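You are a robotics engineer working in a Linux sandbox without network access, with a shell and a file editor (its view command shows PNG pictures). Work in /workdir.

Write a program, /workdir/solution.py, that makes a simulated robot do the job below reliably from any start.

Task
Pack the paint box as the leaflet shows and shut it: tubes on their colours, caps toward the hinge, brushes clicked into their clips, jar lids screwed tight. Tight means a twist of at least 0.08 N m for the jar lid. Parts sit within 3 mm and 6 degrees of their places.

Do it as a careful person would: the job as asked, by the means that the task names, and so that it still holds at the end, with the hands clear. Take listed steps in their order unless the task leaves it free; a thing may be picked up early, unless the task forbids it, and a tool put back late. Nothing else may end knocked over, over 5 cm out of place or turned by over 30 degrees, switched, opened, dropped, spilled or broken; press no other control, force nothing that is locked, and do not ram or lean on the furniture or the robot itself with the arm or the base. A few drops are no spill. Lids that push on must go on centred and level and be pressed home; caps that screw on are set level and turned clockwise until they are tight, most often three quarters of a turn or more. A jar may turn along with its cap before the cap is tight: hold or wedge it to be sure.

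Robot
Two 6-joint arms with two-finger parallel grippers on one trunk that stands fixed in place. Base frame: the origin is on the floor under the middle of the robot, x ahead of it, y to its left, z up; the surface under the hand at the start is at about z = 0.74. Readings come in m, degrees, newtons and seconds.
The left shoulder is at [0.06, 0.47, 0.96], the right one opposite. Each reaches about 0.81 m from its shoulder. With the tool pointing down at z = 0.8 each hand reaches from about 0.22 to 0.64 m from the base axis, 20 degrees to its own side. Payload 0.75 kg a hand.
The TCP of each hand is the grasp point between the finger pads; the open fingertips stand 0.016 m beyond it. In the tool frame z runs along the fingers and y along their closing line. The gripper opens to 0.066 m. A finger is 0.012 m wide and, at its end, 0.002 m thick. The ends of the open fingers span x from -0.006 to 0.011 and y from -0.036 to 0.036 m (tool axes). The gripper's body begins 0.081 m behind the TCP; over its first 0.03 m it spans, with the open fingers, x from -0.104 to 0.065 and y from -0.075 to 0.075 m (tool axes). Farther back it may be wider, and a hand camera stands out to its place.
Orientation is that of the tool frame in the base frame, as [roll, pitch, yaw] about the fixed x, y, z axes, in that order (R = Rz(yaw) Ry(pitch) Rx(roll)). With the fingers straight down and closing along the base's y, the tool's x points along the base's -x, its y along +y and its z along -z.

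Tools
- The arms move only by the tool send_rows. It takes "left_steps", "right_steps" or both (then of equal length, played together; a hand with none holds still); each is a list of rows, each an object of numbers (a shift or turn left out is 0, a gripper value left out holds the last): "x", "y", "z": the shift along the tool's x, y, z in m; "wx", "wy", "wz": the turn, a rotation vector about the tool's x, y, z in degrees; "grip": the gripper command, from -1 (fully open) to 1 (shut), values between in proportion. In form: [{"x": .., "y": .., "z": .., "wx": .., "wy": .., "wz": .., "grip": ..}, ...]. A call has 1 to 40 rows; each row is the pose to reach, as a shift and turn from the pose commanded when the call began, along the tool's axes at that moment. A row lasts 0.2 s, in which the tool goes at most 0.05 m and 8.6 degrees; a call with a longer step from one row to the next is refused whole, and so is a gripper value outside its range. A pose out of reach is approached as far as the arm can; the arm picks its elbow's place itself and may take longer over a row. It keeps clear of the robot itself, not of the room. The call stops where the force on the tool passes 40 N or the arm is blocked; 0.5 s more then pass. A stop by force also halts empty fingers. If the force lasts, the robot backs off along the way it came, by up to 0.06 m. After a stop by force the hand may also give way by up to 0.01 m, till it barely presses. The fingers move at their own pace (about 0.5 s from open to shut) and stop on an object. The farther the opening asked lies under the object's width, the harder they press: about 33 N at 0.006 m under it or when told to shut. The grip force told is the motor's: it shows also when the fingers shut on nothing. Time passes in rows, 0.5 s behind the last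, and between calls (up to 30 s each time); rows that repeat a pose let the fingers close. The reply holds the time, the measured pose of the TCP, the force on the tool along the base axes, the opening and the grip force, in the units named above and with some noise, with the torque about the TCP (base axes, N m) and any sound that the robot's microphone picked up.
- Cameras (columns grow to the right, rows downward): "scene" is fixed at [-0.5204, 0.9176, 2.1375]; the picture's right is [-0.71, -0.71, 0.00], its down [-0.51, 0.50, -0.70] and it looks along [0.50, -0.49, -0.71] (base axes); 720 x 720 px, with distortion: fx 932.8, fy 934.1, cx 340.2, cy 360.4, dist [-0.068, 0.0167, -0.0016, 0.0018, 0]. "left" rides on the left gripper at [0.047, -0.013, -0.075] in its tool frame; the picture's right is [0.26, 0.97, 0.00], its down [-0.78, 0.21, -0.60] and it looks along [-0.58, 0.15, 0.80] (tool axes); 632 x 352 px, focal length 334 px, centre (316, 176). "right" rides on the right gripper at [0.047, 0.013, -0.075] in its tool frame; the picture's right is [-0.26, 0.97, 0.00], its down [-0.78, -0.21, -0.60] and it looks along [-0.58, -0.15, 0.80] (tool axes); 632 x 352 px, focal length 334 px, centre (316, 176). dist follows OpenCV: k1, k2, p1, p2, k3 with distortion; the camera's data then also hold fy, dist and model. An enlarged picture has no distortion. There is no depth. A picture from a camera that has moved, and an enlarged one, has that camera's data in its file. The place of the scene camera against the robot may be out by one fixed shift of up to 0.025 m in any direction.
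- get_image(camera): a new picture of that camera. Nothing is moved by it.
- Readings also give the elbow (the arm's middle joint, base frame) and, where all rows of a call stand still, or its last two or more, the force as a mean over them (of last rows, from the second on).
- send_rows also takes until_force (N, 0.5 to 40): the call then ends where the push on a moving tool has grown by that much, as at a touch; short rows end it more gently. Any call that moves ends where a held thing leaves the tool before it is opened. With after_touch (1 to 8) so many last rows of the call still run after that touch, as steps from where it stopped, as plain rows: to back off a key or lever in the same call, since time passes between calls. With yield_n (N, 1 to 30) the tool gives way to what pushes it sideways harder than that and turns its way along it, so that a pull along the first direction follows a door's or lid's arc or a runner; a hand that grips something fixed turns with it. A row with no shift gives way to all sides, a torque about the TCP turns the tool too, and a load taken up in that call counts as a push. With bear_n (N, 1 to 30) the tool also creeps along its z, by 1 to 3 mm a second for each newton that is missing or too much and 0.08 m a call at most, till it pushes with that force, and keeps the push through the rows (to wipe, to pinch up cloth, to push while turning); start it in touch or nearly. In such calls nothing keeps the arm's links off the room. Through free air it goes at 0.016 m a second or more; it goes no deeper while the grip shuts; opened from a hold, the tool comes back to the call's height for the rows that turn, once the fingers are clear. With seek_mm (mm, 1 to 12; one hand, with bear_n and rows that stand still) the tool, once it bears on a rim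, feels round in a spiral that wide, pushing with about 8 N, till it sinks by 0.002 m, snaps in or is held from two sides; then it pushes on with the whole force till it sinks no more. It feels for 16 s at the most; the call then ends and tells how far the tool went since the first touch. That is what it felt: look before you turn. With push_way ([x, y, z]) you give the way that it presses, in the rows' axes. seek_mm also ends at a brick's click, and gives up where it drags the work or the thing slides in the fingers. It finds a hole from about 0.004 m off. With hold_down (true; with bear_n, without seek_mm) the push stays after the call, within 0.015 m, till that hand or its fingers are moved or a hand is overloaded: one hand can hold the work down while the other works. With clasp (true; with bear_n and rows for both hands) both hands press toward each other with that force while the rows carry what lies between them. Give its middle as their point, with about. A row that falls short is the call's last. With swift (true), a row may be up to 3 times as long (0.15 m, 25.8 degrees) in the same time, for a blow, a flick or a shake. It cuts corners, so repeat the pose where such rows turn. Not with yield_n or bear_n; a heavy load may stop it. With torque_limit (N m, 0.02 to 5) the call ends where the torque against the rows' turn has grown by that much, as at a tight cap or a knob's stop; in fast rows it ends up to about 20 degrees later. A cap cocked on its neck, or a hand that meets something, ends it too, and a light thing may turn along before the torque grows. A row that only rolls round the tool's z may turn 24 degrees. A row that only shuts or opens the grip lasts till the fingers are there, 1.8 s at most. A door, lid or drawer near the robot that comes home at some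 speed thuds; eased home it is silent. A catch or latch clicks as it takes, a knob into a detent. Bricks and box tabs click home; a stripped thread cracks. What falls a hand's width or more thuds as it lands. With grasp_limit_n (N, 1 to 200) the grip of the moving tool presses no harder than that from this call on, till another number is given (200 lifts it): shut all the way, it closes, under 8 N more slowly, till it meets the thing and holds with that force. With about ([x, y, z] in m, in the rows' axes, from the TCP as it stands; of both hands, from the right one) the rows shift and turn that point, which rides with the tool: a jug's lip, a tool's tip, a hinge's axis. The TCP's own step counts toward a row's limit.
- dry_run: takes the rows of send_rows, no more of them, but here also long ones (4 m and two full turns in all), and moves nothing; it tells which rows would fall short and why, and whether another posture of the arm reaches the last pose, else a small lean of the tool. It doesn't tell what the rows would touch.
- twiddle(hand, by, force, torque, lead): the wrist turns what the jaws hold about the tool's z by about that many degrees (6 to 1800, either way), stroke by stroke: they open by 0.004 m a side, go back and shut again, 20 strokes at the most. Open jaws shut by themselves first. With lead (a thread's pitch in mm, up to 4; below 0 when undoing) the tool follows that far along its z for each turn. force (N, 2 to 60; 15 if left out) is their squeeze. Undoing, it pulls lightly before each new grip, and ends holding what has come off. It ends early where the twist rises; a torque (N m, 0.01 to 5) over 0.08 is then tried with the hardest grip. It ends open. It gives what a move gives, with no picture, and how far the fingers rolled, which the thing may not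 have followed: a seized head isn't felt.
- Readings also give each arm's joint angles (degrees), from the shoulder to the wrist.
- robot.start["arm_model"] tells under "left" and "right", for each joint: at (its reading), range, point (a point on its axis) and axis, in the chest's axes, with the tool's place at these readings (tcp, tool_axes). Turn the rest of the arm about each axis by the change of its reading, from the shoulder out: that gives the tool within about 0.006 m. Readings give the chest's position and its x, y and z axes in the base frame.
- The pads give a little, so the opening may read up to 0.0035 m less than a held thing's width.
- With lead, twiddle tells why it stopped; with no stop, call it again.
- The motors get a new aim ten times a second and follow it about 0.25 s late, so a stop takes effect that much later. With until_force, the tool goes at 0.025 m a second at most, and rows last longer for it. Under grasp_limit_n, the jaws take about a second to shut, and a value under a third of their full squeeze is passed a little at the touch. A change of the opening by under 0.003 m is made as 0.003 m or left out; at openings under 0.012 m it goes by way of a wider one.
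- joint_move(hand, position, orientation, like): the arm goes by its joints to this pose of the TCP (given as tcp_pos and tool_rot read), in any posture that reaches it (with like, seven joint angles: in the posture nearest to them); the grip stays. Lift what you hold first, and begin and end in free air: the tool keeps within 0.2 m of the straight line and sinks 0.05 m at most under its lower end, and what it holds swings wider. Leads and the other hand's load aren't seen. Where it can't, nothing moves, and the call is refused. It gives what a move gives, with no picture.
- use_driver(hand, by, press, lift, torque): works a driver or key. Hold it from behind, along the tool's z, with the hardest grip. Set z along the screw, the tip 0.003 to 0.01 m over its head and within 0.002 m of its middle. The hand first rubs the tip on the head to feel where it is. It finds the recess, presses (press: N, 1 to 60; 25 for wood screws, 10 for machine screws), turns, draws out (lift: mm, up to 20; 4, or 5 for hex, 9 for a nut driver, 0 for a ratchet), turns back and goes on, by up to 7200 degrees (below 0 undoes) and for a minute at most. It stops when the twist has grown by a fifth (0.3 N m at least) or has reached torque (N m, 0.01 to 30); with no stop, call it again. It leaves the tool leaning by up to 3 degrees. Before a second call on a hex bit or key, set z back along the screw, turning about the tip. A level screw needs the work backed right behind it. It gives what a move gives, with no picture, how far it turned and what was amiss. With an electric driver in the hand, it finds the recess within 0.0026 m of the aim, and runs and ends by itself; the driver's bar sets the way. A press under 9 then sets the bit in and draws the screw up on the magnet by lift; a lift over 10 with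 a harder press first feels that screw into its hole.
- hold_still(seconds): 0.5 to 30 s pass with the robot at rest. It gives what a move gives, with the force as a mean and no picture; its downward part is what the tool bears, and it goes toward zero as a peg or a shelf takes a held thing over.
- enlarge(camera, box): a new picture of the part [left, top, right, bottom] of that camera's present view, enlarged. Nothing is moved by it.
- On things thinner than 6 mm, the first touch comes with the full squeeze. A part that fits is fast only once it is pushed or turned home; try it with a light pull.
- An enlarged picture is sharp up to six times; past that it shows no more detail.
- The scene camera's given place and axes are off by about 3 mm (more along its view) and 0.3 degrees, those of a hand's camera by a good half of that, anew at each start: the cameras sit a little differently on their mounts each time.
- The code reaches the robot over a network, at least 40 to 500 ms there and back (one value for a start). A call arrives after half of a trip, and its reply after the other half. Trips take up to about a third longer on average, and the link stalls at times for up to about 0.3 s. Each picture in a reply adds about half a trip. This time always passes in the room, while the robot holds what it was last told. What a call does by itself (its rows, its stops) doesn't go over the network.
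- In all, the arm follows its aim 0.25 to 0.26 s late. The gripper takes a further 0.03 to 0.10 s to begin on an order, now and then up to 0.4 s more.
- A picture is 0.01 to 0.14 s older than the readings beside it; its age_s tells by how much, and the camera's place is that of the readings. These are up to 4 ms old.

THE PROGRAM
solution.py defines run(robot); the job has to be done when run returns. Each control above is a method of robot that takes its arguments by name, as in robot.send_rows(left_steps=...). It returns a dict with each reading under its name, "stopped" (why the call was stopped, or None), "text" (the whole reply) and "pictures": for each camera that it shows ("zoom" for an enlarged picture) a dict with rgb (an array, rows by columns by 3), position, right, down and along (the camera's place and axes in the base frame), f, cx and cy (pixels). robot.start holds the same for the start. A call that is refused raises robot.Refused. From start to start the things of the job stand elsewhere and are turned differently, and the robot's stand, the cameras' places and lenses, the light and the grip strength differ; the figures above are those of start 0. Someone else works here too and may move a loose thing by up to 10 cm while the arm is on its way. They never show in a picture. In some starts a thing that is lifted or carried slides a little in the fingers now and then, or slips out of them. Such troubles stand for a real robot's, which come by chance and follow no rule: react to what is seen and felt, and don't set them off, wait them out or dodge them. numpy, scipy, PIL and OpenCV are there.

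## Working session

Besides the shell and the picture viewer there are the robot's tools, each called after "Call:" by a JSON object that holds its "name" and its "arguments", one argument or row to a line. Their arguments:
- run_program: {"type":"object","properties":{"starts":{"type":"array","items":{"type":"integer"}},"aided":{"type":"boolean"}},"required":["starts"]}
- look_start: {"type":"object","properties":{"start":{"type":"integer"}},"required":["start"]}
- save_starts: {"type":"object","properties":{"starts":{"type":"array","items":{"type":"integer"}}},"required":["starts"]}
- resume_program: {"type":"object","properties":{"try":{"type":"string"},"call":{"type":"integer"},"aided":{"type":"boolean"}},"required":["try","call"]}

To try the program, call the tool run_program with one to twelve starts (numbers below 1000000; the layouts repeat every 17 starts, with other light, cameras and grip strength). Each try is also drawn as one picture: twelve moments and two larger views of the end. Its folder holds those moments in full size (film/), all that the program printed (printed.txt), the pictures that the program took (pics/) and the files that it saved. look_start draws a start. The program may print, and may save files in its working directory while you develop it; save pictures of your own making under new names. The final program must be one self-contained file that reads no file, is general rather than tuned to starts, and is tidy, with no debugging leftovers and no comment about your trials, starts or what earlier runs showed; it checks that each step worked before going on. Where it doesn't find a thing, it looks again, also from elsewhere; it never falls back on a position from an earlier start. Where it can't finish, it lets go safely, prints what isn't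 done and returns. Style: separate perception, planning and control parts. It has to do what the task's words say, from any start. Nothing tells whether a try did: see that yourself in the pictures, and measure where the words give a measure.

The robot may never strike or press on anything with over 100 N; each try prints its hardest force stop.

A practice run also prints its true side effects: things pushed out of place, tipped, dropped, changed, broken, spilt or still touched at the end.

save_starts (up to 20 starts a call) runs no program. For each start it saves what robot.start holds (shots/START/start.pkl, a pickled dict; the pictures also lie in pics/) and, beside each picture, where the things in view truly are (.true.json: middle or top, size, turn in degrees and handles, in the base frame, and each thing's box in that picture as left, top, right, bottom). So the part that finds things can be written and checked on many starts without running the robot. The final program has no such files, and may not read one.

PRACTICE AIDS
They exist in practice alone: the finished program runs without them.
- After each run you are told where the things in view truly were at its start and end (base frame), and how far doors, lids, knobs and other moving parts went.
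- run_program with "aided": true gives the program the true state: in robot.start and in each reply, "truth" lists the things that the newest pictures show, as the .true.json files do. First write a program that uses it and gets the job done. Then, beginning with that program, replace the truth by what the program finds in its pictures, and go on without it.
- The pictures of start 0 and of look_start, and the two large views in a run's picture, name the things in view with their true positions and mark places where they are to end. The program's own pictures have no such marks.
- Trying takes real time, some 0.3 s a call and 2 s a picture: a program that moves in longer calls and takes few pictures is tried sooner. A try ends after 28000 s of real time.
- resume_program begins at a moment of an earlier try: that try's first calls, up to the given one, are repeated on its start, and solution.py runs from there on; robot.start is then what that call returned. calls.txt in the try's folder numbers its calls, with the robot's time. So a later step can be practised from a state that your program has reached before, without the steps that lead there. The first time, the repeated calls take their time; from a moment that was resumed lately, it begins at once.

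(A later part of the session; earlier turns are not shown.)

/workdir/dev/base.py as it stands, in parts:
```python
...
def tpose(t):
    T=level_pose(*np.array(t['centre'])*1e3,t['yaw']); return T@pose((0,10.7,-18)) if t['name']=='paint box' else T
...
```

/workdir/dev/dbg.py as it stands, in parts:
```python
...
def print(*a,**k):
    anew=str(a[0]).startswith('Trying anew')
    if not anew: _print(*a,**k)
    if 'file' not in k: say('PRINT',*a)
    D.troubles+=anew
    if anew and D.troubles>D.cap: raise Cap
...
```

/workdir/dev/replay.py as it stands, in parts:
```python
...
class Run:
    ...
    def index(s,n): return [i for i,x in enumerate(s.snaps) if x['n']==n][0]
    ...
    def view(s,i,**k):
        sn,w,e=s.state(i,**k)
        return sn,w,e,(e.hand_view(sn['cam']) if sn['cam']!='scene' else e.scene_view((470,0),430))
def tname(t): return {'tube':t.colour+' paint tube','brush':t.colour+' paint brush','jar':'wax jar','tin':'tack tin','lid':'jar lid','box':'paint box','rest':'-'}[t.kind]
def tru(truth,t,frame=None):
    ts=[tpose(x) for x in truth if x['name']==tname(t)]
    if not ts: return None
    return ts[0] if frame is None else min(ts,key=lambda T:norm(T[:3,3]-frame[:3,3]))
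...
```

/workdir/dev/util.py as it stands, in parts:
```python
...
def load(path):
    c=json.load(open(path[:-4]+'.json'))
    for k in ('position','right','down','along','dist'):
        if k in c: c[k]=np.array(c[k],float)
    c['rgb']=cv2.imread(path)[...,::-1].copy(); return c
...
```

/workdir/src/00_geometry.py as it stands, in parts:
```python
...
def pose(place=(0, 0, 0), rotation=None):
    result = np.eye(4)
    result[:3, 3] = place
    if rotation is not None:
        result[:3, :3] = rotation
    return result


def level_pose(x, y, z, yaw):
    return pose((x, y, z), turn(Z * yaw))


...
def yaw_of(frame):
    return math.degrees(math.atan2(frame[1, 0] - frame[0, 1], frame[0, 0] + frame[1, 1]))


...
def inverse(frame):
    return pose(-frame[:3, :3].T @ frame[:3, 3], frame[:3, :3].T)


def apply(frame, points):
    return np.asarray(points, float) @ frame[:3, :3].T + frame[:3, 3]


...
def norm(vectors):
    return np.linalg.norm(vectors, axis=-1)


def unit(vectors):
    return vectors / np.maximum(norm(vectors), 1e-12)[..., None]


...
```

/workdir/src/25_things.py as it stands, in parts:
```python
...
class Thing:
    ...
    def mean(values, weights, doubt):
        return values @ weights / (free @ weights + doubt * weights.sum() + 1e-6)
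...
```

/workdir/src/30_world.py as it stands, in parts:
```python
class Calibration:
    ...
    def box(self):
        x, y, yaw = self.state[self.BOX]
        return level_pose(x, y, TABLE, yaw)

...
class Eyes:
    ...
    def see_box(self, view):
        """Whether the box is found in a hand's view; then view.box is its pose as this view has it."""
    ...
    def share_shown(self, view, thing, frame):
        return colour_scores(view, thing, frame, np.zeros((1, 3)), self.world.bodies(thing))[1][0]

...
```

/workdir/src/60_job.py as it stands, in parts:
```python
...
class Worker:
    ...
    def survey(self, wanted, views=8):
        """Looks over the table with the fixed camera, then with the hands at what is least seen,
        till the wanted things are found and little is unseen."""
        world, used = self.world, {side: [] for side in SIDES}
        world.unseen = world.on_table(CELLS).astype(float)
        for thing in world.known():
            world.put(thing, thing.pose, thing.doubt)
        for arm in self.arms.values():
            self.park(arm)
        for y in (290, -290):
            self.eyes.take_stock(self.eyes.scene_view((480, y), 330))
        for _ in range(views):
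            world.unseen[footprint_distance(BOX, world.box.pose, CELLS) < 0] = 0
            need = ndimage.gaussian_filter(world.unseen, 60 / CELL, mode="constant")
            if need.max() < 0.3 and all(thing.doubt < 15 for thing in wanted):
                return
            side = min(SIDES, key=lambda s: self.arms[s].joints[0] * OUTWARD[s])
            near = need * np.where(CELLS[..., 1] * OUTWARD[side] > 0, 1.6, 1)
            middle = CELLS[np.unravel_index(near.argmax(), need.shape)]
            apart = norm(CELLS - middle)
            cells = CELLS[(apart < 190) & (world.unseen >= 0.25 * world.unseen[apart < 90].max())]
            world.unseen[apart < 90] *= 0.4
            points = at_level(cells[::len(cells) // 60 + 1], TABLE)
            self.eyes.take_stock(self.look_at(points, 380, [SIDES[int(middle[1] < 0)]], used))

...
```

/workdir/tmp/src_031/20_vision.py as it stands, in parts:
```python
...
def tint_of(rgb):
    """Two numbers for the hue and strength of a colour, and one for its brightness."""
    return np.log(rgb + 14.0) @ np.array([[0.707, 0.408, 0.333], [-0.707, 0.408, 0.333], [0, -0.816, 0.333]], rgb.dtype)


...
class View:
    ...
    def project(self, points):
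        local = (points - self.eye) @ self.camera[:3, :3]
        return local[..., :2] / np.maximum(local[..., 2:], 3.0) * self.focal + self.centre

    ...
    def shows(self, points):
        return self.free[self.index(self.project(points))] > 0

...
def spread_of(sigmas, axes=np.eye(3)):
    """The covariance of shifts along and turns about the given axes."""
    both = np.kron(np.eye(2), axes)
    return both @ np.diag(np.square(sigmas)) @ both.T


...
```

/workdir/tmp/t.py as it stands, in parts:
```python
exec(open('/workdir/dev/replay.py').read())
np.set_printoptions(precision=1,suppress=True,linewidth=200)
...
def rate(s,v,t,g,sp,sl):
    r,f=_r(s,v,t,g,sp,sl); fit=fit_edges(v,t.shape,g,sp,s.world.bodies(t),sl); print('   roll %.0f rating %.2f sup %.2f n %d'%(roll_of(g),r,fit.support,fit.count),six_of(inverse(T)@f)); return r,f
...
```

```bash
cd /workdir; grep -n "=====\|packed\|  take\|PRINT" runs/032_start0/log.txt | cut -c1-170 | sed -n 1,50p; cat dev/seg.sh; cat dev/replay.py
```

```text
13:[27] ===== ready t=86 real=57
23:[48] ===== pack white tube 0 t=173 real=134
25:[49]   take jar right [ 289.5 -135.1  758. ] tilt 0 [ 55.  30. 106.   0.  43.  44.]
58:[100]   take white tube left [348.8 229.8 749.4] tilt 16 [-44.  35. 101.  12.  57. -60.]
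76:[124]   packed white tube True (array([-0.6, -0.2, -0. , -0.9]), 0) true [ 1.5  0.4 -0.5 -1. ] tilt 0
77:[124] ===== pack yellow tube 0 t=281 real=223
78:[124]   take yellow tube left [422.2 466.5 749.3] tilt 0 [ -2.  27. 116.  -0.  37.  47.]
96:[152]   packed yellow tube True (array([ 0.9, -0.2, -0. ,  0. ]), 0) true [-0.4  0.3 -0.5  0. ] tilt 0
97:[152] ===== pack orange tube 0 t=318 real=255
98:[152]   take orange tube left [332.5 294.7 749.3] tilt 0 [-32.  23. 124.  -0.  33. -18.]
103:[156] PRINT Trying anew: the orange tube is not where it was.
106:[159] ===== pack orange tube 1 t=325 real=261
108:[161]   take orange tube left [416.7 320.1 749.4] tilt 0 [-23.  30. 109.  -0.  41.  -4.]
130:[191]   packed orange tube False (array([-2.9, -1.2,  0. ,  1.8]), 0) true [-3.5 -0.7  0.5  1. ] tilt 21
131:[191] ===== pack orange tube 2 t=372 real=300
134:[193]   take orange tube left [319.   85.1 757.5] tilt 8 [-57.  43.  82.   4.  62. -62.]
154:[217]   packed orange tube True (array([ 0.9, -0.7, -0. , -0.6]), 0) true [-0.4  0.1 -0.5  0. ] tilt 30
155:[217] ===== pack red tube 0 t=408 real=332
156:[217]   take red tube left [491.3 217.5 749.3] tilt 25 [-35.  34. 107.  35.  19. 141.]
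178:[243]   packed red tube False (array([ 5. ,  0.6,  0. , -1.2]), 0) true [ 3.6  0.9 -0.5 -2. ] tilt 30
179:[243] ===== pack red tube 1 t=454 real=372
182:[245]   take red tube left [322.8  42.6 757.1] tilt 14 [-61.  56.  57.   8.  81. -64.]
185:[247] PRINT Trying anew: the red tube lies otherwise than planned.
188:[250] ===== pack red tube 2 t=464 real=380
189:[250]   take red tube left [322.   43.6 757.5] tilt 0 [-57.  45.  78.   0.  58. -57.]
197:[260] PRINT Trying anew: the red tube is not in the hand.
201:[265] ===== pack red tube 3 t=487 real=397
205:[270]   take red tube left [321.3  48.6 757.5] tilt 0 [-58.  43.  81.  -0.  56. 125.]
208:[273] PRINT Trying anew: the red tube lies otherwise than planned.
211:[276] ===== pack purple tube 0 t=518 real=418
212:[276]   take purple tube left [291.  437.  749.3] tilt 0 [ -9.  13. 144.  -0.  23.  12.]
234:[308]   packed purple tube True (array([ 0.9,  0.2, -0. ,  0.2]), 0) true [ 0.6  0.8 -0.5  0. ] tilt 0
235:[308] ===== pack blue tube 0 t=561 real=456
236:[308]   take blue tube left [664.2 186.1 749.2] tilt 35 [-21.  61.  54. -25.  36.  42.]
254:[336]   packed blue tube True (array([ 0.4, -0.9, -0. ,  1.2]), 0) true [ 0.6 -0.3 -0.5  0. ] tilt 0
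255:[336] ===== pack green tube 0 t=605 real=494
256:[336]   take green tube left [660.8 316.5 749.4] tilt 14 [ -12.   57.   55.   -6.   54. -125.]
274:[362]   packed green tube True (array([ 1.4, -0.9, -0. , -1.1]), 0) true [ 1.6 -0.5 -0.5 -1. ] tilt 0
275:[362] ===== pack red tube 0 t=646 real=526
277:[362]   take red tube left [320.6  45.5 755.5] tilt 47 [-50.  42.  87. -25.  50. 149.]
288:[379]   packed red tube False  true [-187.9   75.6   -8.5  178. ] tilt 30
289:[379] ===== pack red tube 1 t=682 real=556
290:[379]   take red tube left [388.5 240.4 749.6] tilt 8 [-25.  27. 119. -42.  30.  12.]
308:[402]   packed red tube True (array([-0. , -0.6, -0. , -0.1]), 0) true [ 0.6 -0.  -0.5 -1. ] tilt 0
309:[402] ===== pack red brush 0 t=714 real=582
310:[402]   take red brush right [ 443.1 -262.3  755.5] tilt 17 [22. 41. 88. 14. 63. 13.]
331:[433]   packed red brush True (array([-0.5, -0. , -0. ,  0.1]), 0) true [0.3 0.2 0.5 0. ] tilt 0
332:[433] ===== pack blue brush 0 t=763 real=618
333:[433]   take blue brush right [ 442.7 -194.2  756.5] tilt 17 [29. 46. 78. 15. 67. 21.]
354:[466]   packed blue brush True (array([-0.1, -0.1, -0. ,  0.3]), 0) true [0.2 0.2 0.5 0. ] tilt 0
#!/bin/bash
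# seg.sh RUNDIRPREFIX from to [width]
awk -F'[][]' -v a=$2 -v b=$3 '$2+0>=a && $2+0<=b' /workdir/runs/$1*/log.txt | sed 's/  */ /g' | cut -c1-${4:-170}
exec(open('/workdir/dev/base.py').read())
use('10','20','25','30','40','45','50','60')
class FakeLink(Link):
    def __init__(s): pass
    def picture(s,c): return s.pic
    def enlarged(s,c,b): return s.pic
class Run:
    def __init__(s,name):
        s.dir=glob.glob(f'/workdir/runs/{name}')[0]; s.snaps=pickle.load(open(s.dir+'/snaps.pkl','rb'))
        files=sorted(f for f in glob.glob(s.dir+'/pics/*.png') if not os.path.basename(f).startswith('000'))
        files.sort(key=lambda f:int(os.path.basename(f).split('_')[0]))
        pos=[json.load(open(f[:-4]+'.json'))['position'] for f in files]; k=0
        for sn in s.snaps:
            j=k
            while j<len(files) and norm(np.array(pos[j])-sn['pos'])>2e-4: j+=1
            sn['file']=files[j] if j<len(files) else None
            if j<len(files): k=j+1
    def index(s,n): return [i for i,x in enumerate(s.snaps) if x['n']==n][0]
    def state(s,i,final_cal=False,blank=False):
        sn=s.snaps[i]; link=FakeLink(); link.readings=sn['readings']; link.pic=raw(sn['file']); w=World()
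        link.start={'pictures':{'scene':raw((glob.glob(s.dir+'/pics/000_scene.png')+['/workdir/start0/pics/000_scene.png'])[0])}}
        c=w.calibration; c.state,c.spread,c.mount=copy.deepcopy((s.snaps[-1] if final_cal else sn)['cal'])
        for t,(p,d,ib,pk,seat,*_) in zip([w.box,w.rest]+w.parts,sn['things']):
            if not blank or t is w.box: t.pose,t.doubt,t.in_box,t.packed=p,d,ib,pk
        if final_cal: w.put_box(c.box)
        w.cover=sn['cover']; w.edge=sn.get('edge',215); w.mark_clear(np.unpackbits(sn['clear'])[:w.clear.size].reshape(w.clear.shape)>0)
        e=Eyes(link,w); e.scene_shift=np.zeros(3) if sn.get('shift') is None else sn['shift']; return sn,w,e
    def view(s,i,**k):
        sn,w,e=s.state(i,**k)
        return sn,w,e,(e.hand_view(sn['cam']) if sn['cam']!='scene' else e.scene_view((470,0),430))
def tname(t): return {'tube':t.colour+' paint tube','brush':t.colour+' paint brush','jar':'wax jar','tin':'tack tin','lid':'jar lid','box':'paint box','rest':'-'}[t.kind]
def tru(truth,t,frame=None):
    ts=[tpose(x) for x in truth if x['name']==tname(t)]
    if not ts: return None
    return ts[0] if frame is None else min(ts,key=lambda T:norm(T[:3,3]-frame[:3,3]))
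def terr(truth,t,frame):
    T=None if frame is None else tru(truth,t,frame)
    return None if T is None else np.r_[frame[:3,3]-T[:3,3],wrap(yaw_of(frame)-yaw_of(T),t.period)]
def crop(v,im,k,T,r):
    u=(v.project(T[:3,3])+.5)*k; r=int(r*v.focal/norm(T[:3,3]-v.eye)*k); x,y=int(u[0]),int(u[1])
    im=cv2.copyMakeBorder(im,2000,2000,2000,2000,0); return im[2000+y-r:2000+y+r,2000+x-r:2000+x+r]
```

```bash
cd /workdir; dev/seg.sh 032_start0 159 243 190 | grep -v boxfit; echo; dev/seg.sh 032_start0 100 152 190 | grep -v boxfit | tail -22
```

```text
[159] ===== pack orange tube 1 t=325 real=261
[161] take orange tube left [416.7 320.1 749.4] tilt 0 [-23. 30. 109. -0. 41. -4.]
[163] ok orange tube sup 0.31 n 202 col 0.26 sh 0.79 [421.5 318.8 749.3] err [4.1 0.2 0.3 0.1]
[166] settled [-0. 0.4 -0.4] 0.1
[167] ok orange tube sup 0.94 n 223 col 0.78 sh 0.55 [417.2 320.2 749.3] err [4.2 0.2 0.3 0.2]
[170] settled [0.5 1. 0.3] 0.2
[171] grip 0.0 -> 20.8
[175] held 0.85 231 [-0.4 0.6 0.6 0. -0.4 -0.3] est [ 1. -1.8 43.1 0. ] true [ 0.5 -1.9 44.5 0. ] tilt 2
[178] settled [-0.6 1.1 -1.5] 0.3
[179] held 0.87 213 [-0.1 -0. 0.3 0. -0. -0.3] est [-1.3 -0.5 19.1 0.3] true [-1.5 -0.8 21.5 0. ] tilt 2
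[182] settled [ 1.7 -1.4 0.1] 0.5
[183] settled [-0.1 0. 0.4] 0.2
[183] lowered True [-0.1 0. 1.9]
[184] grip 26.8 -> 26.7
[187] ok orange tube sup 0.25 n 167 col 0.28 sh 0.77 [323.6 83.6 757.5] err [ 4.7 -0.6 -0.5 0.9]
[189] ok orange tube sup 0.31 n 189 col 0.26 sh 1.00 [324. 85.5 757.5] err [ 4.9 -0.4 -0.5 0.6]
[191] ok orange tube sup 0.37 n 198 col 0.34 sh 0.95 [310.4 85.3 757.5] err [ 5. 0.1 -0.5 0.6]
[191] packed orange tube False (array([-2.9, -1.2, 0. , 1.8]), 0) true [-3.5 -0.7 0.5 1. ] tilt 21
[191] ===== pack orange tube 2 t=372 real=300
[193] ok orange tube sup 0.32 n 177 col 0.29 sh 0.95 [324.3 86.3 757.5] err [ 5. 0.1 -0.5 0.5]
[193] take orange tube left [319. 85.1 757.5] tilt 8 [-57. 43. 82. 4. 62. -62.]
[195] ok orange tube sup 0.31 n 154 col 0.28 sh 0.76 [323.1 85.6 757.5] err [ 4.9 -0.6 -0.5 0.7]
[198] settled [ 0.1 -0.2 -0.5] 0.2
[199] ok orange tube sup 0.28 n 239 col 0.28 sh 0.79 [320.8 83.7 757.5] err [ 5.1 -0.7 -0.5 1. ]
[200] settled [-0.2 0.4 0.7] 0.3
[201] grip 0.0 -> 19.5
[205] held 0.81 220 [-0.7 0.3 1.9 0. -0.1 0.2] est [ 0.1 0.3 42.4 -0.2] true [-0.4 0.1 43.5 0. ] tilt 35
[208] settled [-0.5 0. -0.4] 0.1
[209] held 0.76 215 [-0.1 0. 0.4 0. 0. -0. ] est [-0.2 -0.4 20.2 0.2] true [-0.5 -0.8 21.5 0. ] tilt 35
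[212] settled [ 0.5 -0.7 0. ] 0.2
[213] settled [-0.3 0.7 0.5] 0.2
[213] lowered True [-0.3 0.7 2. ]
[214] grip 25.2 -> 25.3
[217] ok orange tube sup 0.34 n 161 col 0.18 sh 0.80 [325.9 85.7 757.5] err [ 4.4 -1.5 0.5 -0.5]
[217] packed orange tube True (array([ 0.9, -0.7, -0. , -0.6]), 0) true [-0.4 0.1 -0.5 0. ] tilt 30
[217] ===== pack red tube 0 t=408 real=332
[217] take red tube left [491.3 217.5 749.3] tilt 25 [-35. 34. 107. 35. 19. 141.]
[219] ok red tube sup 0.29 n 189 col 0.21 sh 0.74 [490.3 218.4 749.3] err [ 4.4 0.7 0.3 -0.1]
[220] settled [-0.7 -0.6 0.2] 0.1
[221] ok red tube sup 0.88 n 237 col 0.79 sh 0.57 [490.4 218.3 749.3] err [4.4 1.3 0.3 0.4]
[222] settled [-0.3 -0.4 -0.9] 0.2
[223] grip 0.0 -> 20.8
[227] held 0.83 271 [ 2.6 0.5 -0.4 0. -0.1 -0.8] est [-0.8 -2.2 46.5 0.7] true [-1.5 -2. 47.5 0. ] tilt 3
[230] settled [ 0.6 -0.3 0.2] 0.2
[231] held 0.78 280 [ 0. -0.1 0.1 0. -0.2 -0.2] est [ 0.1 0.6 21.2 0. ] true [-0.4 1. 22.5 -1. ] tilt 3
[234] settled [-0.2 0.5 -0.7] 0.2
[235] settled [0.8 0.6 0.2] 0.2
[235] lowered True [0.8 0.6 5.2]
[236] grip 26.8 -> 26.7
[239] ok red tube sup 0.38 n 151 col 0.31 sh 0.73 [326.8 43.1 757.5] err [ 5.1 -1.8 0.5 0.9]
[241] ok red tube sup 0.30 n 147 col 0.32 sh 0.96 [326.7 39.5 755.3] err [ 5.1 -1.9 0.4 1.2]
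[243] ok red tube sup 0.24 n 168 col 0.31 sh 1.00 [327.6 41.7 756.6] err [ 5.9 -2.6 -0. 1.7]
[243] packed red tube False (array([ 5. , 0.6, 0. , -1.2]), 0) true [ 3.6 0.9 -0.5 -2. ] tilt 30
[243] ===== pack red tube 1 t=454 real=372

[120] lowered True [-0.9 0. 7.7]
[121] grip 26.8 -> 25.0
[124] ok white tube sup 0.99 n 89 col 0.79 sh 0.53 [317.7 148.1 757.5] err [4.7 0.1 0.5 0.1]
[124] packed white tube True (array([-0.6, -0.2, -0. , -0.9]), 0) true [ 1.5 0.4 -0.5 -1. ] tilt 0
[124] ===== pack yellow tube 0 t=281 real=223
[124] take yellow tube left [422.2 466.5 749.3] tilt 0 [ -2. 27. 116. -0. 37. 47.]
[126] ok yellow tube sup 0.95 n 164 col 0.76 sh 0.48 [420.9 464. 749.3] err [ 3.9 -0. 0.3 0.6]
[129] settled [-0.2 1.1 1.6] 0.1
[130] ok yellow tube sup 0.93 n 217 col 0.76 sh 0.56 [421. 464. 749.3] err [4. 0. 0.3 0.7]
[133] settled [-1.3 -0.9 -1.2] 0.2
[134] grip 0.0 -> 21.0
[138] held 0.90 221 [-0.2 0.3 -0.2 -0. -0.1 0.7] est [-1.7 -0.7 43.8 -0.5] true [-1.5 -0.7 45.5 -1. ] tilt 2
[141] settled [-0.9 1. -1.1] 0.4
[142] held 0.85 221 [-0. -0.1 0.1 -0. -0.1 -0. ] est [-1.6 -0.3 20. 0.3] true [-1.5 -0.7 21.5 0. ] tilt 3
[145] settled [ 0.6 -0.3 -0.4] 0.2
[148] settled [ 1. -1.9 -0. ] 0.4
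[148] lowered True [ 1. -1.9 2.5]
[149] grip 27.0 -> 25.3
[152] ok yellow tube sup 0.26 n 155 col 0.29 sh 0.78 [323.7 112.9 757.5] err [ 4.9 -1.1 0.5 0. ]
[152] packed yellow tube True (array([ 0.9, -0.2, -0. , 0. ]), 0) true [-0.4 0.3 -0.5 0. ] tilt 0
[152] ===== pack orange tube 0 t=318 real=255
[152] take orange tube left [332.5 294.7 749.3] tilt 0 [-32. 23. 124. -0. 33. -18.]
```

```bash
cd /workdir; K=tube python3 dev/t16.py 032_start0 032_start12 031_start0 031_start12 2>&1 | tail -34
```

```text
032_start0  175 orange tube  [ 0.3 -1.   0.7] [ 0.2 -0.5  0.8] [ 0.  -0.5  1. ] [-0.4 -0.5  2. ] [-0.8 -0.4  2.8]
032_start0  205 orange tube  [ 0.6 -1.1 -0.9] [ 0.7 -0.9 -0.6] [ 0.2 -0.8  0.3] [-0.  -0.7  0.8] [-0.7 -0.5  2.2]
032_start0  227 red tube     [-2.8 -1.   1.5] [-0.3 -0.6  1.3] [-0.2 -0.6  1. ] [-0.3 -0.5  1. ] [-0.3 -0.5  1.1]
032_start0  290 purple tube  [-0.1 -0.8  1.3] [-0.5 -0.3  1.1] [-0.5 -0.3  1.1] [-0.6 -0.3  1.3] [-0.7 -0.3  1.6]
032_start0  322 blue tube    [-0.4 -0.   3.3] [-1.3  0.6  3.1] [-1.2  0.6  2.6] [-1.1  0.6  2.5] [-1.1  0.6  2.4]
032_start0  349 green tube   [-2.  -0.3  2.5] [-1.3  0.2  2.3] [-1.1  0.2  1.6] [-1.1  0.2  1.5] [-1.1  0.2  1.6]
032_start0  389 red tube     [-0.3 -0.5  0.9] [-0.8 -0.2  0.7] [-0.7 -0.3  0.5] [-0.6 -0.3  0.3] [-0.6 -0.3  0.4]
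032_start12   56 white tube   [ 2.1 -0.7 -0.4] [ 1.4 -0.3 -0.1] [ 1.4 -0.3  0. ] [ 1.4 -0.3 -0. ] [ 1.4 -0.3 -0. ]
032_start12   79 yellow tube  [ 1.1 -0.3  0.3] [1.  0.  0.2] [1.1 0.  0. ] [ 1.1  0.  -0.1] [ 1.2  0.  -0.1]
032_start12  109 orange tube  [ 0.6 -0.4  1.3] [0.6 0.  1.1] [ 0.8 -0.   0.8] [ 0.8 -0.   0.7] [ 0.8 -0.   0.7]
032_start12  133 red tube     [0.6 0.1 1.1] [0.4 0.3 1. ] [0.5 0.3 1. ] [0.5 0.3 0.8] [0.6 0.3 0.8]
032_start12  155 purple tube  [ 0.1 -0.2 -0. ] [-0.2  0.3  0.2] [-0.3  0.4  0.6] [-0.4  0.4  0.9] [-0.6  0.5  1.4]
032_start12  178 blue tube    [-0.6 -1.3  0.7] [-0.3 -1.1  0.5] [-0.3 -1.1  0.4] [-0.2 -1.1  0.4] [-0.3 -1.1  0.4]
032_start12  199 green tube   [ 0.5 -0.1  0.4] [-0.   0.4  0.7] [-0.2  0.4  1. ] [-0.4  0.5  1.4] [-0.4  0.5  1.5]
031_start0  111 white tube   [-1.  -0.1 -0. ] [-0.5  0.2 -0. ] [-0.6  0.2 -0. ] [-0.5  0.1 -0.3] [-0.2  0.  -0.8]
031_start0  137 yellow tube  [-0.6 -0.5  1.2] [-0.6 -0.2  0.9] [-0.2 -0.2  0.1] [-0.  -0.2 -0.2] [ 0.1 -0.3 -0.3]
031_start0  164 orange tube  [-0.4 -0.   0.5] [-1.2  0.5  0.6] [-1.3  0.5  0.9] [-1.5  0.5  1.5] [-1.9  0.6  2.1]
031_start0  190 red tube     [-0.6 -0.2  0.5] [-0.3  0.1  0.4] [-0.3  0.1  0.4] [-0.4  0.1  0.5] [-0.5  0.1  0.6]
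031_start0  220 purple tube  [-0.7  0.   1.1] [-0.7  0.3  1. ] [-0.5  0.2  0.8] [-0.4  0.2  0.6] [-0.4  0.2  0.5]
031_start0  245 blue tube    [-0.9 -0.4  3.2] [-1.5  0.3  3.1] [-1.4  0.3  2.9] [ 0.2 -0.  -0.1] [ 0.3 -0.  -0.2]
031_start0  283 blue tube    [ 0.  -0.6 -1. ] [-0.2 -0.6 -0.6] [-0.7 -0.8  0.3] [-0.9 -0.8  1. ] [-1.  -0.8  1.2]
031_start0  317 blue tube    [ 0.1 -0.1  0.2] [ 0.1 -0.2  0.4] [-0.1 -0.3  0.9] [-0.4 -0.3  1.5] [-0.6 -0.4  1.8]
031_start0  365 green tube   [-1.8 -0.8  2.9] [-1.9 -0.3  2.4] [-1.2 -0.5  1.3] [-0.8 -0.5  0.6] [-0.6 -0.5  0.3]
031_start0  406 blue tube    [-0.8  0.3  0. ] [-0.6  0.5  0.2] [-0.6  0.5  0.2] [-0.5  0.5  0.1] [-0.5  0.5  0. ]
031_start12   57 white tube   [ 0.8 -0.2  0.5] [0.7 0.2 0.3] [0.8 0.2 0.1] [ 1.   0.2 -0.2] [ 1.   0.2 -0.3]
031_start12   93 white tube   [ 1.6 -0.5 -1.6] [ 1.3 -0.9 -1.5] [ 1.2 -0.9 -1.5] [ 1.2 -0.9 -1.4] [ 1.1 -0.9 -1.4]
031_start12  117 yellow tube  [ 0.4 -1.3  1.1] [ 0.2 -0.9  0.8] [ 0.4 -1.   0.6] [ 0.4 -1.   0.5] [ 0.4 -1.   0.4]
031_start12  144 orange tube  [ 0.2 -0.2  1. ] [-0.2  0.2  0.8] [0.1 0.1 0.3] [ 0.3 -0.  -0.1] [ 0.3 -0.  -0.1]
031_start12  250 red tube     [-0.1  0.   0.7] [-0.4  0.5  1.1] [-0.7  0.6  1.6] [-0.9  0.6  2. ] [-1.   0.6  2.3]
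031_start12  275 purple tube  [-0.6 -0.8  0. ] [-0.3 -0.4 -0. ] [-0.2 -0.4 -0.1] [-0.2 -0.4 -0.1] [-0.2 -0.4 -0.1]
031_start12  302 blue tube    [-1.3 -1.1  0.8] [-1.3 -0.8  0.6] [-1.3 -0.8  0.5] [-1.3 -0.8  0.4] [-1.2 -0.8  0.4]
031_start12  330 green tube   [ 0.4 -0.4  0.3] [-0.   0.1  0.6] [-0.2  0.2  1. ] [-0.3  0.2  1.2] [-0.5  0.3  1.6]
tube 34 mean [-0.2 -0.4  0.8] [-0.2 -0.1  0.7] [-0.2 -0.1  0.7] [-0.2 -0.1  0.6] [-0.2 -0.1  0.8] 
      rms [1.  0.6 1.3] [0.8 0.5 1.2] [0.7 0.5 1.1] [0.7 0.5 1.1] [0.8 0.5 1.3]
```

```bash
cd /workdir; python3 dev/show.py 032_start0:187:2:50 032_start0:199:2:50 032_start0:217:2:50 032_start0:124:0:50 032_start0:152:1:50 032_start0:239:3:50
```

```text
032_start0:187:2:50 orange tube True sup 0.74 [318.73  84.4  757.5 ] [ 4.73 -0.6  -0.5   0.86]
032_start0:199:2:50 orange tube True sup 0.85 [319.07  84.3  757.5 ] [ 5.07 -0.7  -0.5   1.05]
032_start0:217:2:50 orange tube True sup 0.70 [319.42  80.48 757.48] [ 4.42 -1.52  0.48 -0.51]
032_start0:124:0:50 white tube True sup 0.99 [317.65 148.1  757.5 ] [4.65 0.1  0.5  0.1 ]
032_start0:152:1:50 yellow tube True sup 0.79 [318.89 113.87 757.46] [ 4.89 -1.13  0.46  0.01]
032_start0:239:3:50 red tube True sup 0.74 [322.08  43.24 757.51] [ 5.08 -1.76  0.51  0.86]
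```

View /workdir/tmp/a.png

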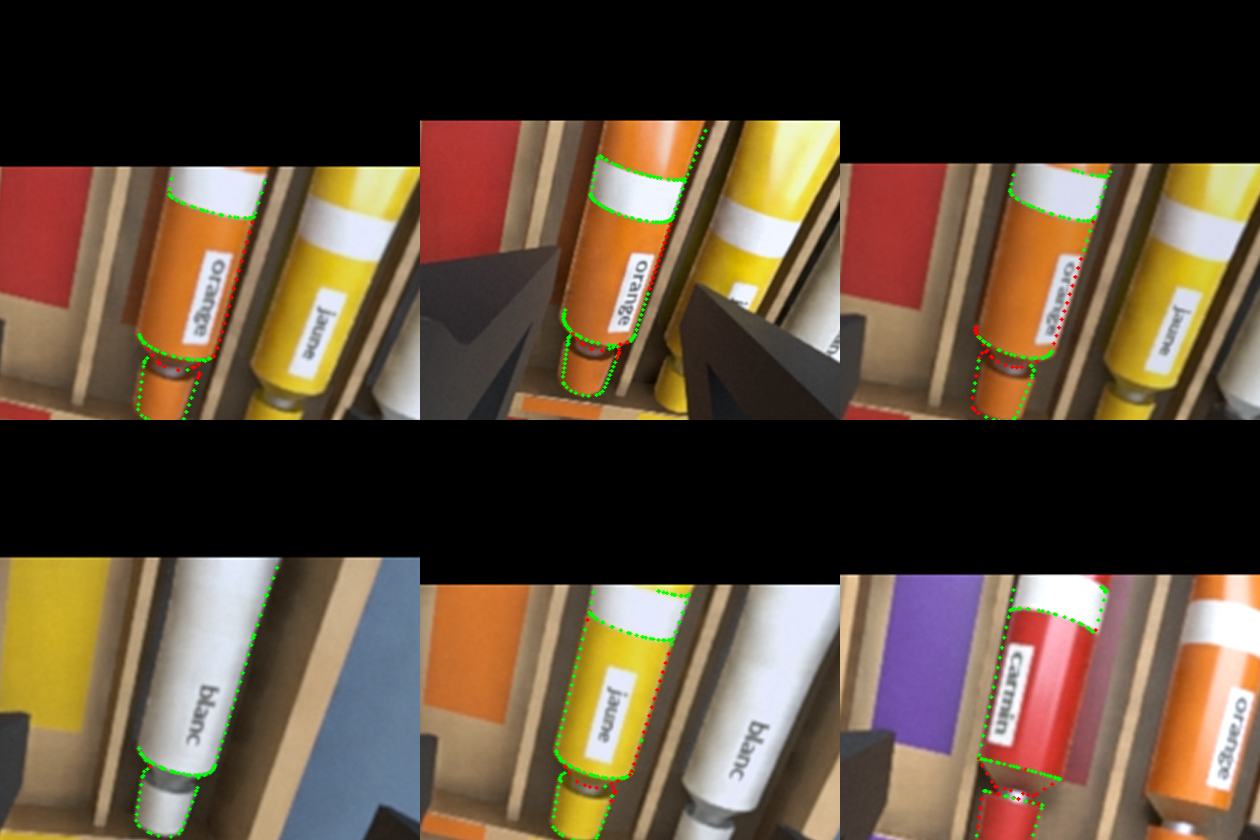

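```bash
cd /workdir; cat > dev/t19.py <<'EOF'
# label_roll against the true tilt
exec(open('/workdir/dev/replay.py').read())
def label_roll(view, frame):
    """How far a tube at this level pose has rolled, by where its label lies; None if that doesn't show."""
    angles = np.arange(-64, 65, 4.0)
    turns, ys = np.radians(angles)[:, None], np.r_[1.5:4:1.0, 9:26:1.0]
    normals = np.stack(np.broadcast_arrays(np.sin(turns), 0 * ys, np.cos(turns)), -1)
    points = apply(frame, 9.5 * normals + np.outer(ys, Y))
    facing = ((normals @ frame[:3, :3].T) * unit(view.eye - points)).sum(2) > 0.25
    shown = (view.shows(points) & facing).all(1)
    colours = cv2.remap(view.rgb, view.project(points).astype(np.float32), None, cv2.INTER_LINEAR)
    tints = tint_of(colours)
    marked = norm(tints[:, 3:] - tints[:, :3].mean(1, keepdims=True)).mean(1) * shown
    worth = ndimage.uniform_filter1d(marked, 9, mode="constant")
    best = worth.argmax()
    near = np.abs(angles - angles[best]) <= 24
    return float(angles[near] @ marked[near] ** 2 / (marked[near] ** 2).sum()), worth[best], shown[np.abs(angles) <= 36].mean(), np.median(marked[shown & ~near]) if (shown & ~near).any() else -1
rows=[]
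for name in sys.argv[1:]:
    nm,a,b=name.split(':'); R=Run(nm+'*')
    for i,sn in enumerate(R.snaps):
        if sn['cam']=='scene' or sn['file'] is None or not int(a)<=sn['n']<=int(b): continue
        sn,w,e,v=R.view(i); e.see_box(v)
        B=tru(sn['truth'],w.box)
        if B is None: continue
        for t in w.tubes:
            x=[x for x in sn['truth'] if x['name']==tname(t)]
            if not x or sn['held'][sn['cam']][0]==w.parts.index(t): continue
            T=w.box.pose@inverse(B)@tpose(x[0]); T=level_pose(*T[:3,3],yaw_of(T)); far=norm(T[:3,3]-v.eye)
            if far>300 or e.share_shown(v,t,T)<.4: continue
            rating,f=e.rate(v,t,T,spread_of((8,8,.1,.2,.2,8)),(5,5,5))
            if rating<1.15: print('unseen',nm,sn['n'],t,x[0]['tilt'],round(far)); continue
            with np.errstate(all='ignore'): r=label_roll(v,f)
            rows.append((nm,sn['n'],t.colour,x[0]['tilt'],far,*r))
pickle.dump(rows,open('/workdir/tmp/roll.pkl','wb'))
EOF
(time python3 dev/t19.py 032_start0:40:900 031_start12:40:420 ) 2>&1 | tail -30
```

```text
unseen 032_start0 227 orange tube 30 150
unseen 032_start0 231 orange tube 30 126
unseen 032_start0 308 orange tube 30 185
unseen 032_start0 379 red tube 30 171
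unseen 032_start0 433 orange tube 30 204
unseen 032_start0 466 orange tube 30 217
unseen 032_start0 739 green tube 0 172
unseen 032_start0 756 green tube 0 167
unseen 031_start12 85 white tube 30 133
unseen 031_start12 105 white tube 30 170
unseen 031_start12 166 orange tube 30 167
unseen 031_start12 265 white tube 30 187
unseen 031_start12 291 white tube 30 211

real	2m11.040s
user	2m46.945s
sys	0m3.689s
```

```bash
cd /workdir; cat > dev/t20.py <<'EOF'
import pickle,numpy as np
rows=pickle.load(open('/workdir/tmp/roll.pkl','rb'))
for white in (0,1):
  for lo,hi in ((0,150),(150,220),(220,300)):
    for rolled in (0,1):
        a=np.array([r[3:] for r in rows if (r[2]=='white')==white and lo<=r[4]<hi and (r[3]>10)==rolled and r[7]>0.85])
        if len(a): print('white' if white else 'colour',lo,'rolled' if rolled else 'level',len(a),'|roll|',np.percentile(abs(a[:,2]),[0,10,50,90,100]).round(),'worth',np.percentile(a[:,3],[0,10,50,100]).round(2),'bg',np.percentile(a[:,5],[50,100]).round(2))
print(sum(r[7]<=.85 for r in rows),'not shown')
for r in rows:
    if r[7]>.85 and (abs(r[5])>11 and r[3]<10 or abs(r[5])<18 and r[3]>10): print(r[:4],np.round(r[4:],2))
EOF
python3 dev/t20.py
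```

```text
colour 0 level 13 |roll| [ 0.  0.  3.  7. 14.] worth [0.71 0.74 0.99 2.22] bg [0.08 0.21]
colour 0 rolled 5 |roll| [20. 23. 29. 36. 39.] worth [0.39 0.72 1.24 1.29] bg [0.16 0.33]
colour 150 level 78 |roll| [ 0.  1.  4. 11. 15.] worth [0.3  0.45 0.83 1.36] bg [0.08 0.48]
colour 150 rolled 35 |roll| [19. 21. 31. 38. 42.] worth [0.52 0.66 1.06 1.3 ] bg [0.07 0.28]
colour 220 level 58 |roll| [ 0.  1.  6. 14. 21.] worth [0.39 0.5  0.79 1.21] bg [0.07 0.29]
colour 220 rolled 15 |roll| [11. 12. 28. 37. 40.] worth [0.27 0.51 0.87 1.2 ] bg [0.06 0.09]
white 0 level 2 |roll| [2. 2. 3. 4. 4.] worth [0.22 0.23 0.23 0.23] bg [0.08 0.12]
white 150 level 10 |roll| [3. 4. 5. 6. 7.] worth [0.15 0.15 0.17 0.2 ] bg [0.03 0.04]
white 150 rolled 6 |roll| [27. 29. 34. 37. 40.] worth [0.21 0.22 0.25 0.28] bg [0.01 0.02]
white 220 level 7 |roll| [2. 3. 5. 6. 7.] worth [0.15 0.15 0.16 0.19] bg [0.03 0.06]
white 220 rolled 11 |roll| [28. 29. 31. 33. 34.] worth [0.22 0.23 0.24 0.29] bg [0.01 0.05]
132 not shown
('032_start0', 418, 'red', 0) [147.57  13.54   0.74   1.     0.21]
('032_start0', 433, 'red', 0) [2.0243e+02 1.1190e+01 7.0000e-01 1.0000e+00 9.0000e-02]
('032_start0', 720, 'purple', 0) [ 2.2817e+02 -1.5490e+01  4.3000e-01  1.0000e+00  7.0000e-02]
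('032_start0', 724, 'purple', 0) [ 1.9677e+02 -1.4360e+01  5.2000e-01  1.0000e+00  6.0000e-02]
('032_start0', 737, 'purple', 0) [ 2.2684e+02 -1.4670e+01  4.2000e-01  1.0000e+00  7.0000e-02]
('032_start0', 739, 'purple', 0) [ 1.9485e+02 -1.3060e+01  5.3000e-01  1.0000e+00  5.0000e-02]
('032_start0', 739, 'blue', 0) [ 1.8094e+02 -1.1060e+01  5.7000e-01  1.0000e+00  1.6000e-01]
('032_start0', 752, 'red', 0) [ 2.4342e+02 -2.0670e+01  7.0000e-01  1.0000e+00  8.0000e-02]
('032_start0', 752, 'purple', 0) [ 2.2711e+02 -1.4300e+01  4.3000e-01  1.0000e+00  6.0000e-02]
('032_start0', 756, 'purple', 0) [ 1.9054e+02 -1.4520e+01  5.6000e-01  1.0000e+00  5.0000e-02]
('032_start0', 756, 'blue', 0) [176.42 -12.17   0.62   1.     0.21]
('032_start0', 776, 'yellow', 0) [ 2.9948e+02 -1.6270e+01  3.9000e-01  1.0000e+00  1.0000e-01]
('032_start0', 776, 'green', 0) [2.719e+02 1.382e+01 6.800e-01 1.000e+00 6.000e-02]
('032_start0', 778, 'green', 0) [2.9001e+02 1.3560e+01 5.3000e-01 1.0000e+00 1.0000e-01]
('031_start12', 97, 'purple', 0) [1.6387e+02 1.1930e+01 3.3000e-01 8.9000e-01 1.1000e-01]
('031_start12', 129, 'yellow', 0) [1.6536e+02 1.2340e+01 5.9000e-01 1.0000e+00 7.0000e-02]
('031_start12', 200, 'orange', 30) [ 2.5266e+02 -1.1090e+01  8.4000e-01  1.0000e+00  3.0000e-02]
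('031_start12', 202, 'yellow', 0) [2.7514e+02 1.5820e+01 6.3000e-01 1.0000e+00 9.0000e-02]
('031_start12', 209, 'yellow', 0) [2.5234e+02 1.2640e+01 6.0000e-01 1.0000e+00 6.0000e-02]
('031_start12', 384, 'orange', 30) [ 2.5146e+02 -1.1740e+01  9.0000e-01  1.0000e+00  5.0000e-02]
('031_start12', 419, 'orange', 30) [ 2.5042e+02 -1.1600e+01  8.2000e-01  1.0000e+00  6.0000e-02]
```

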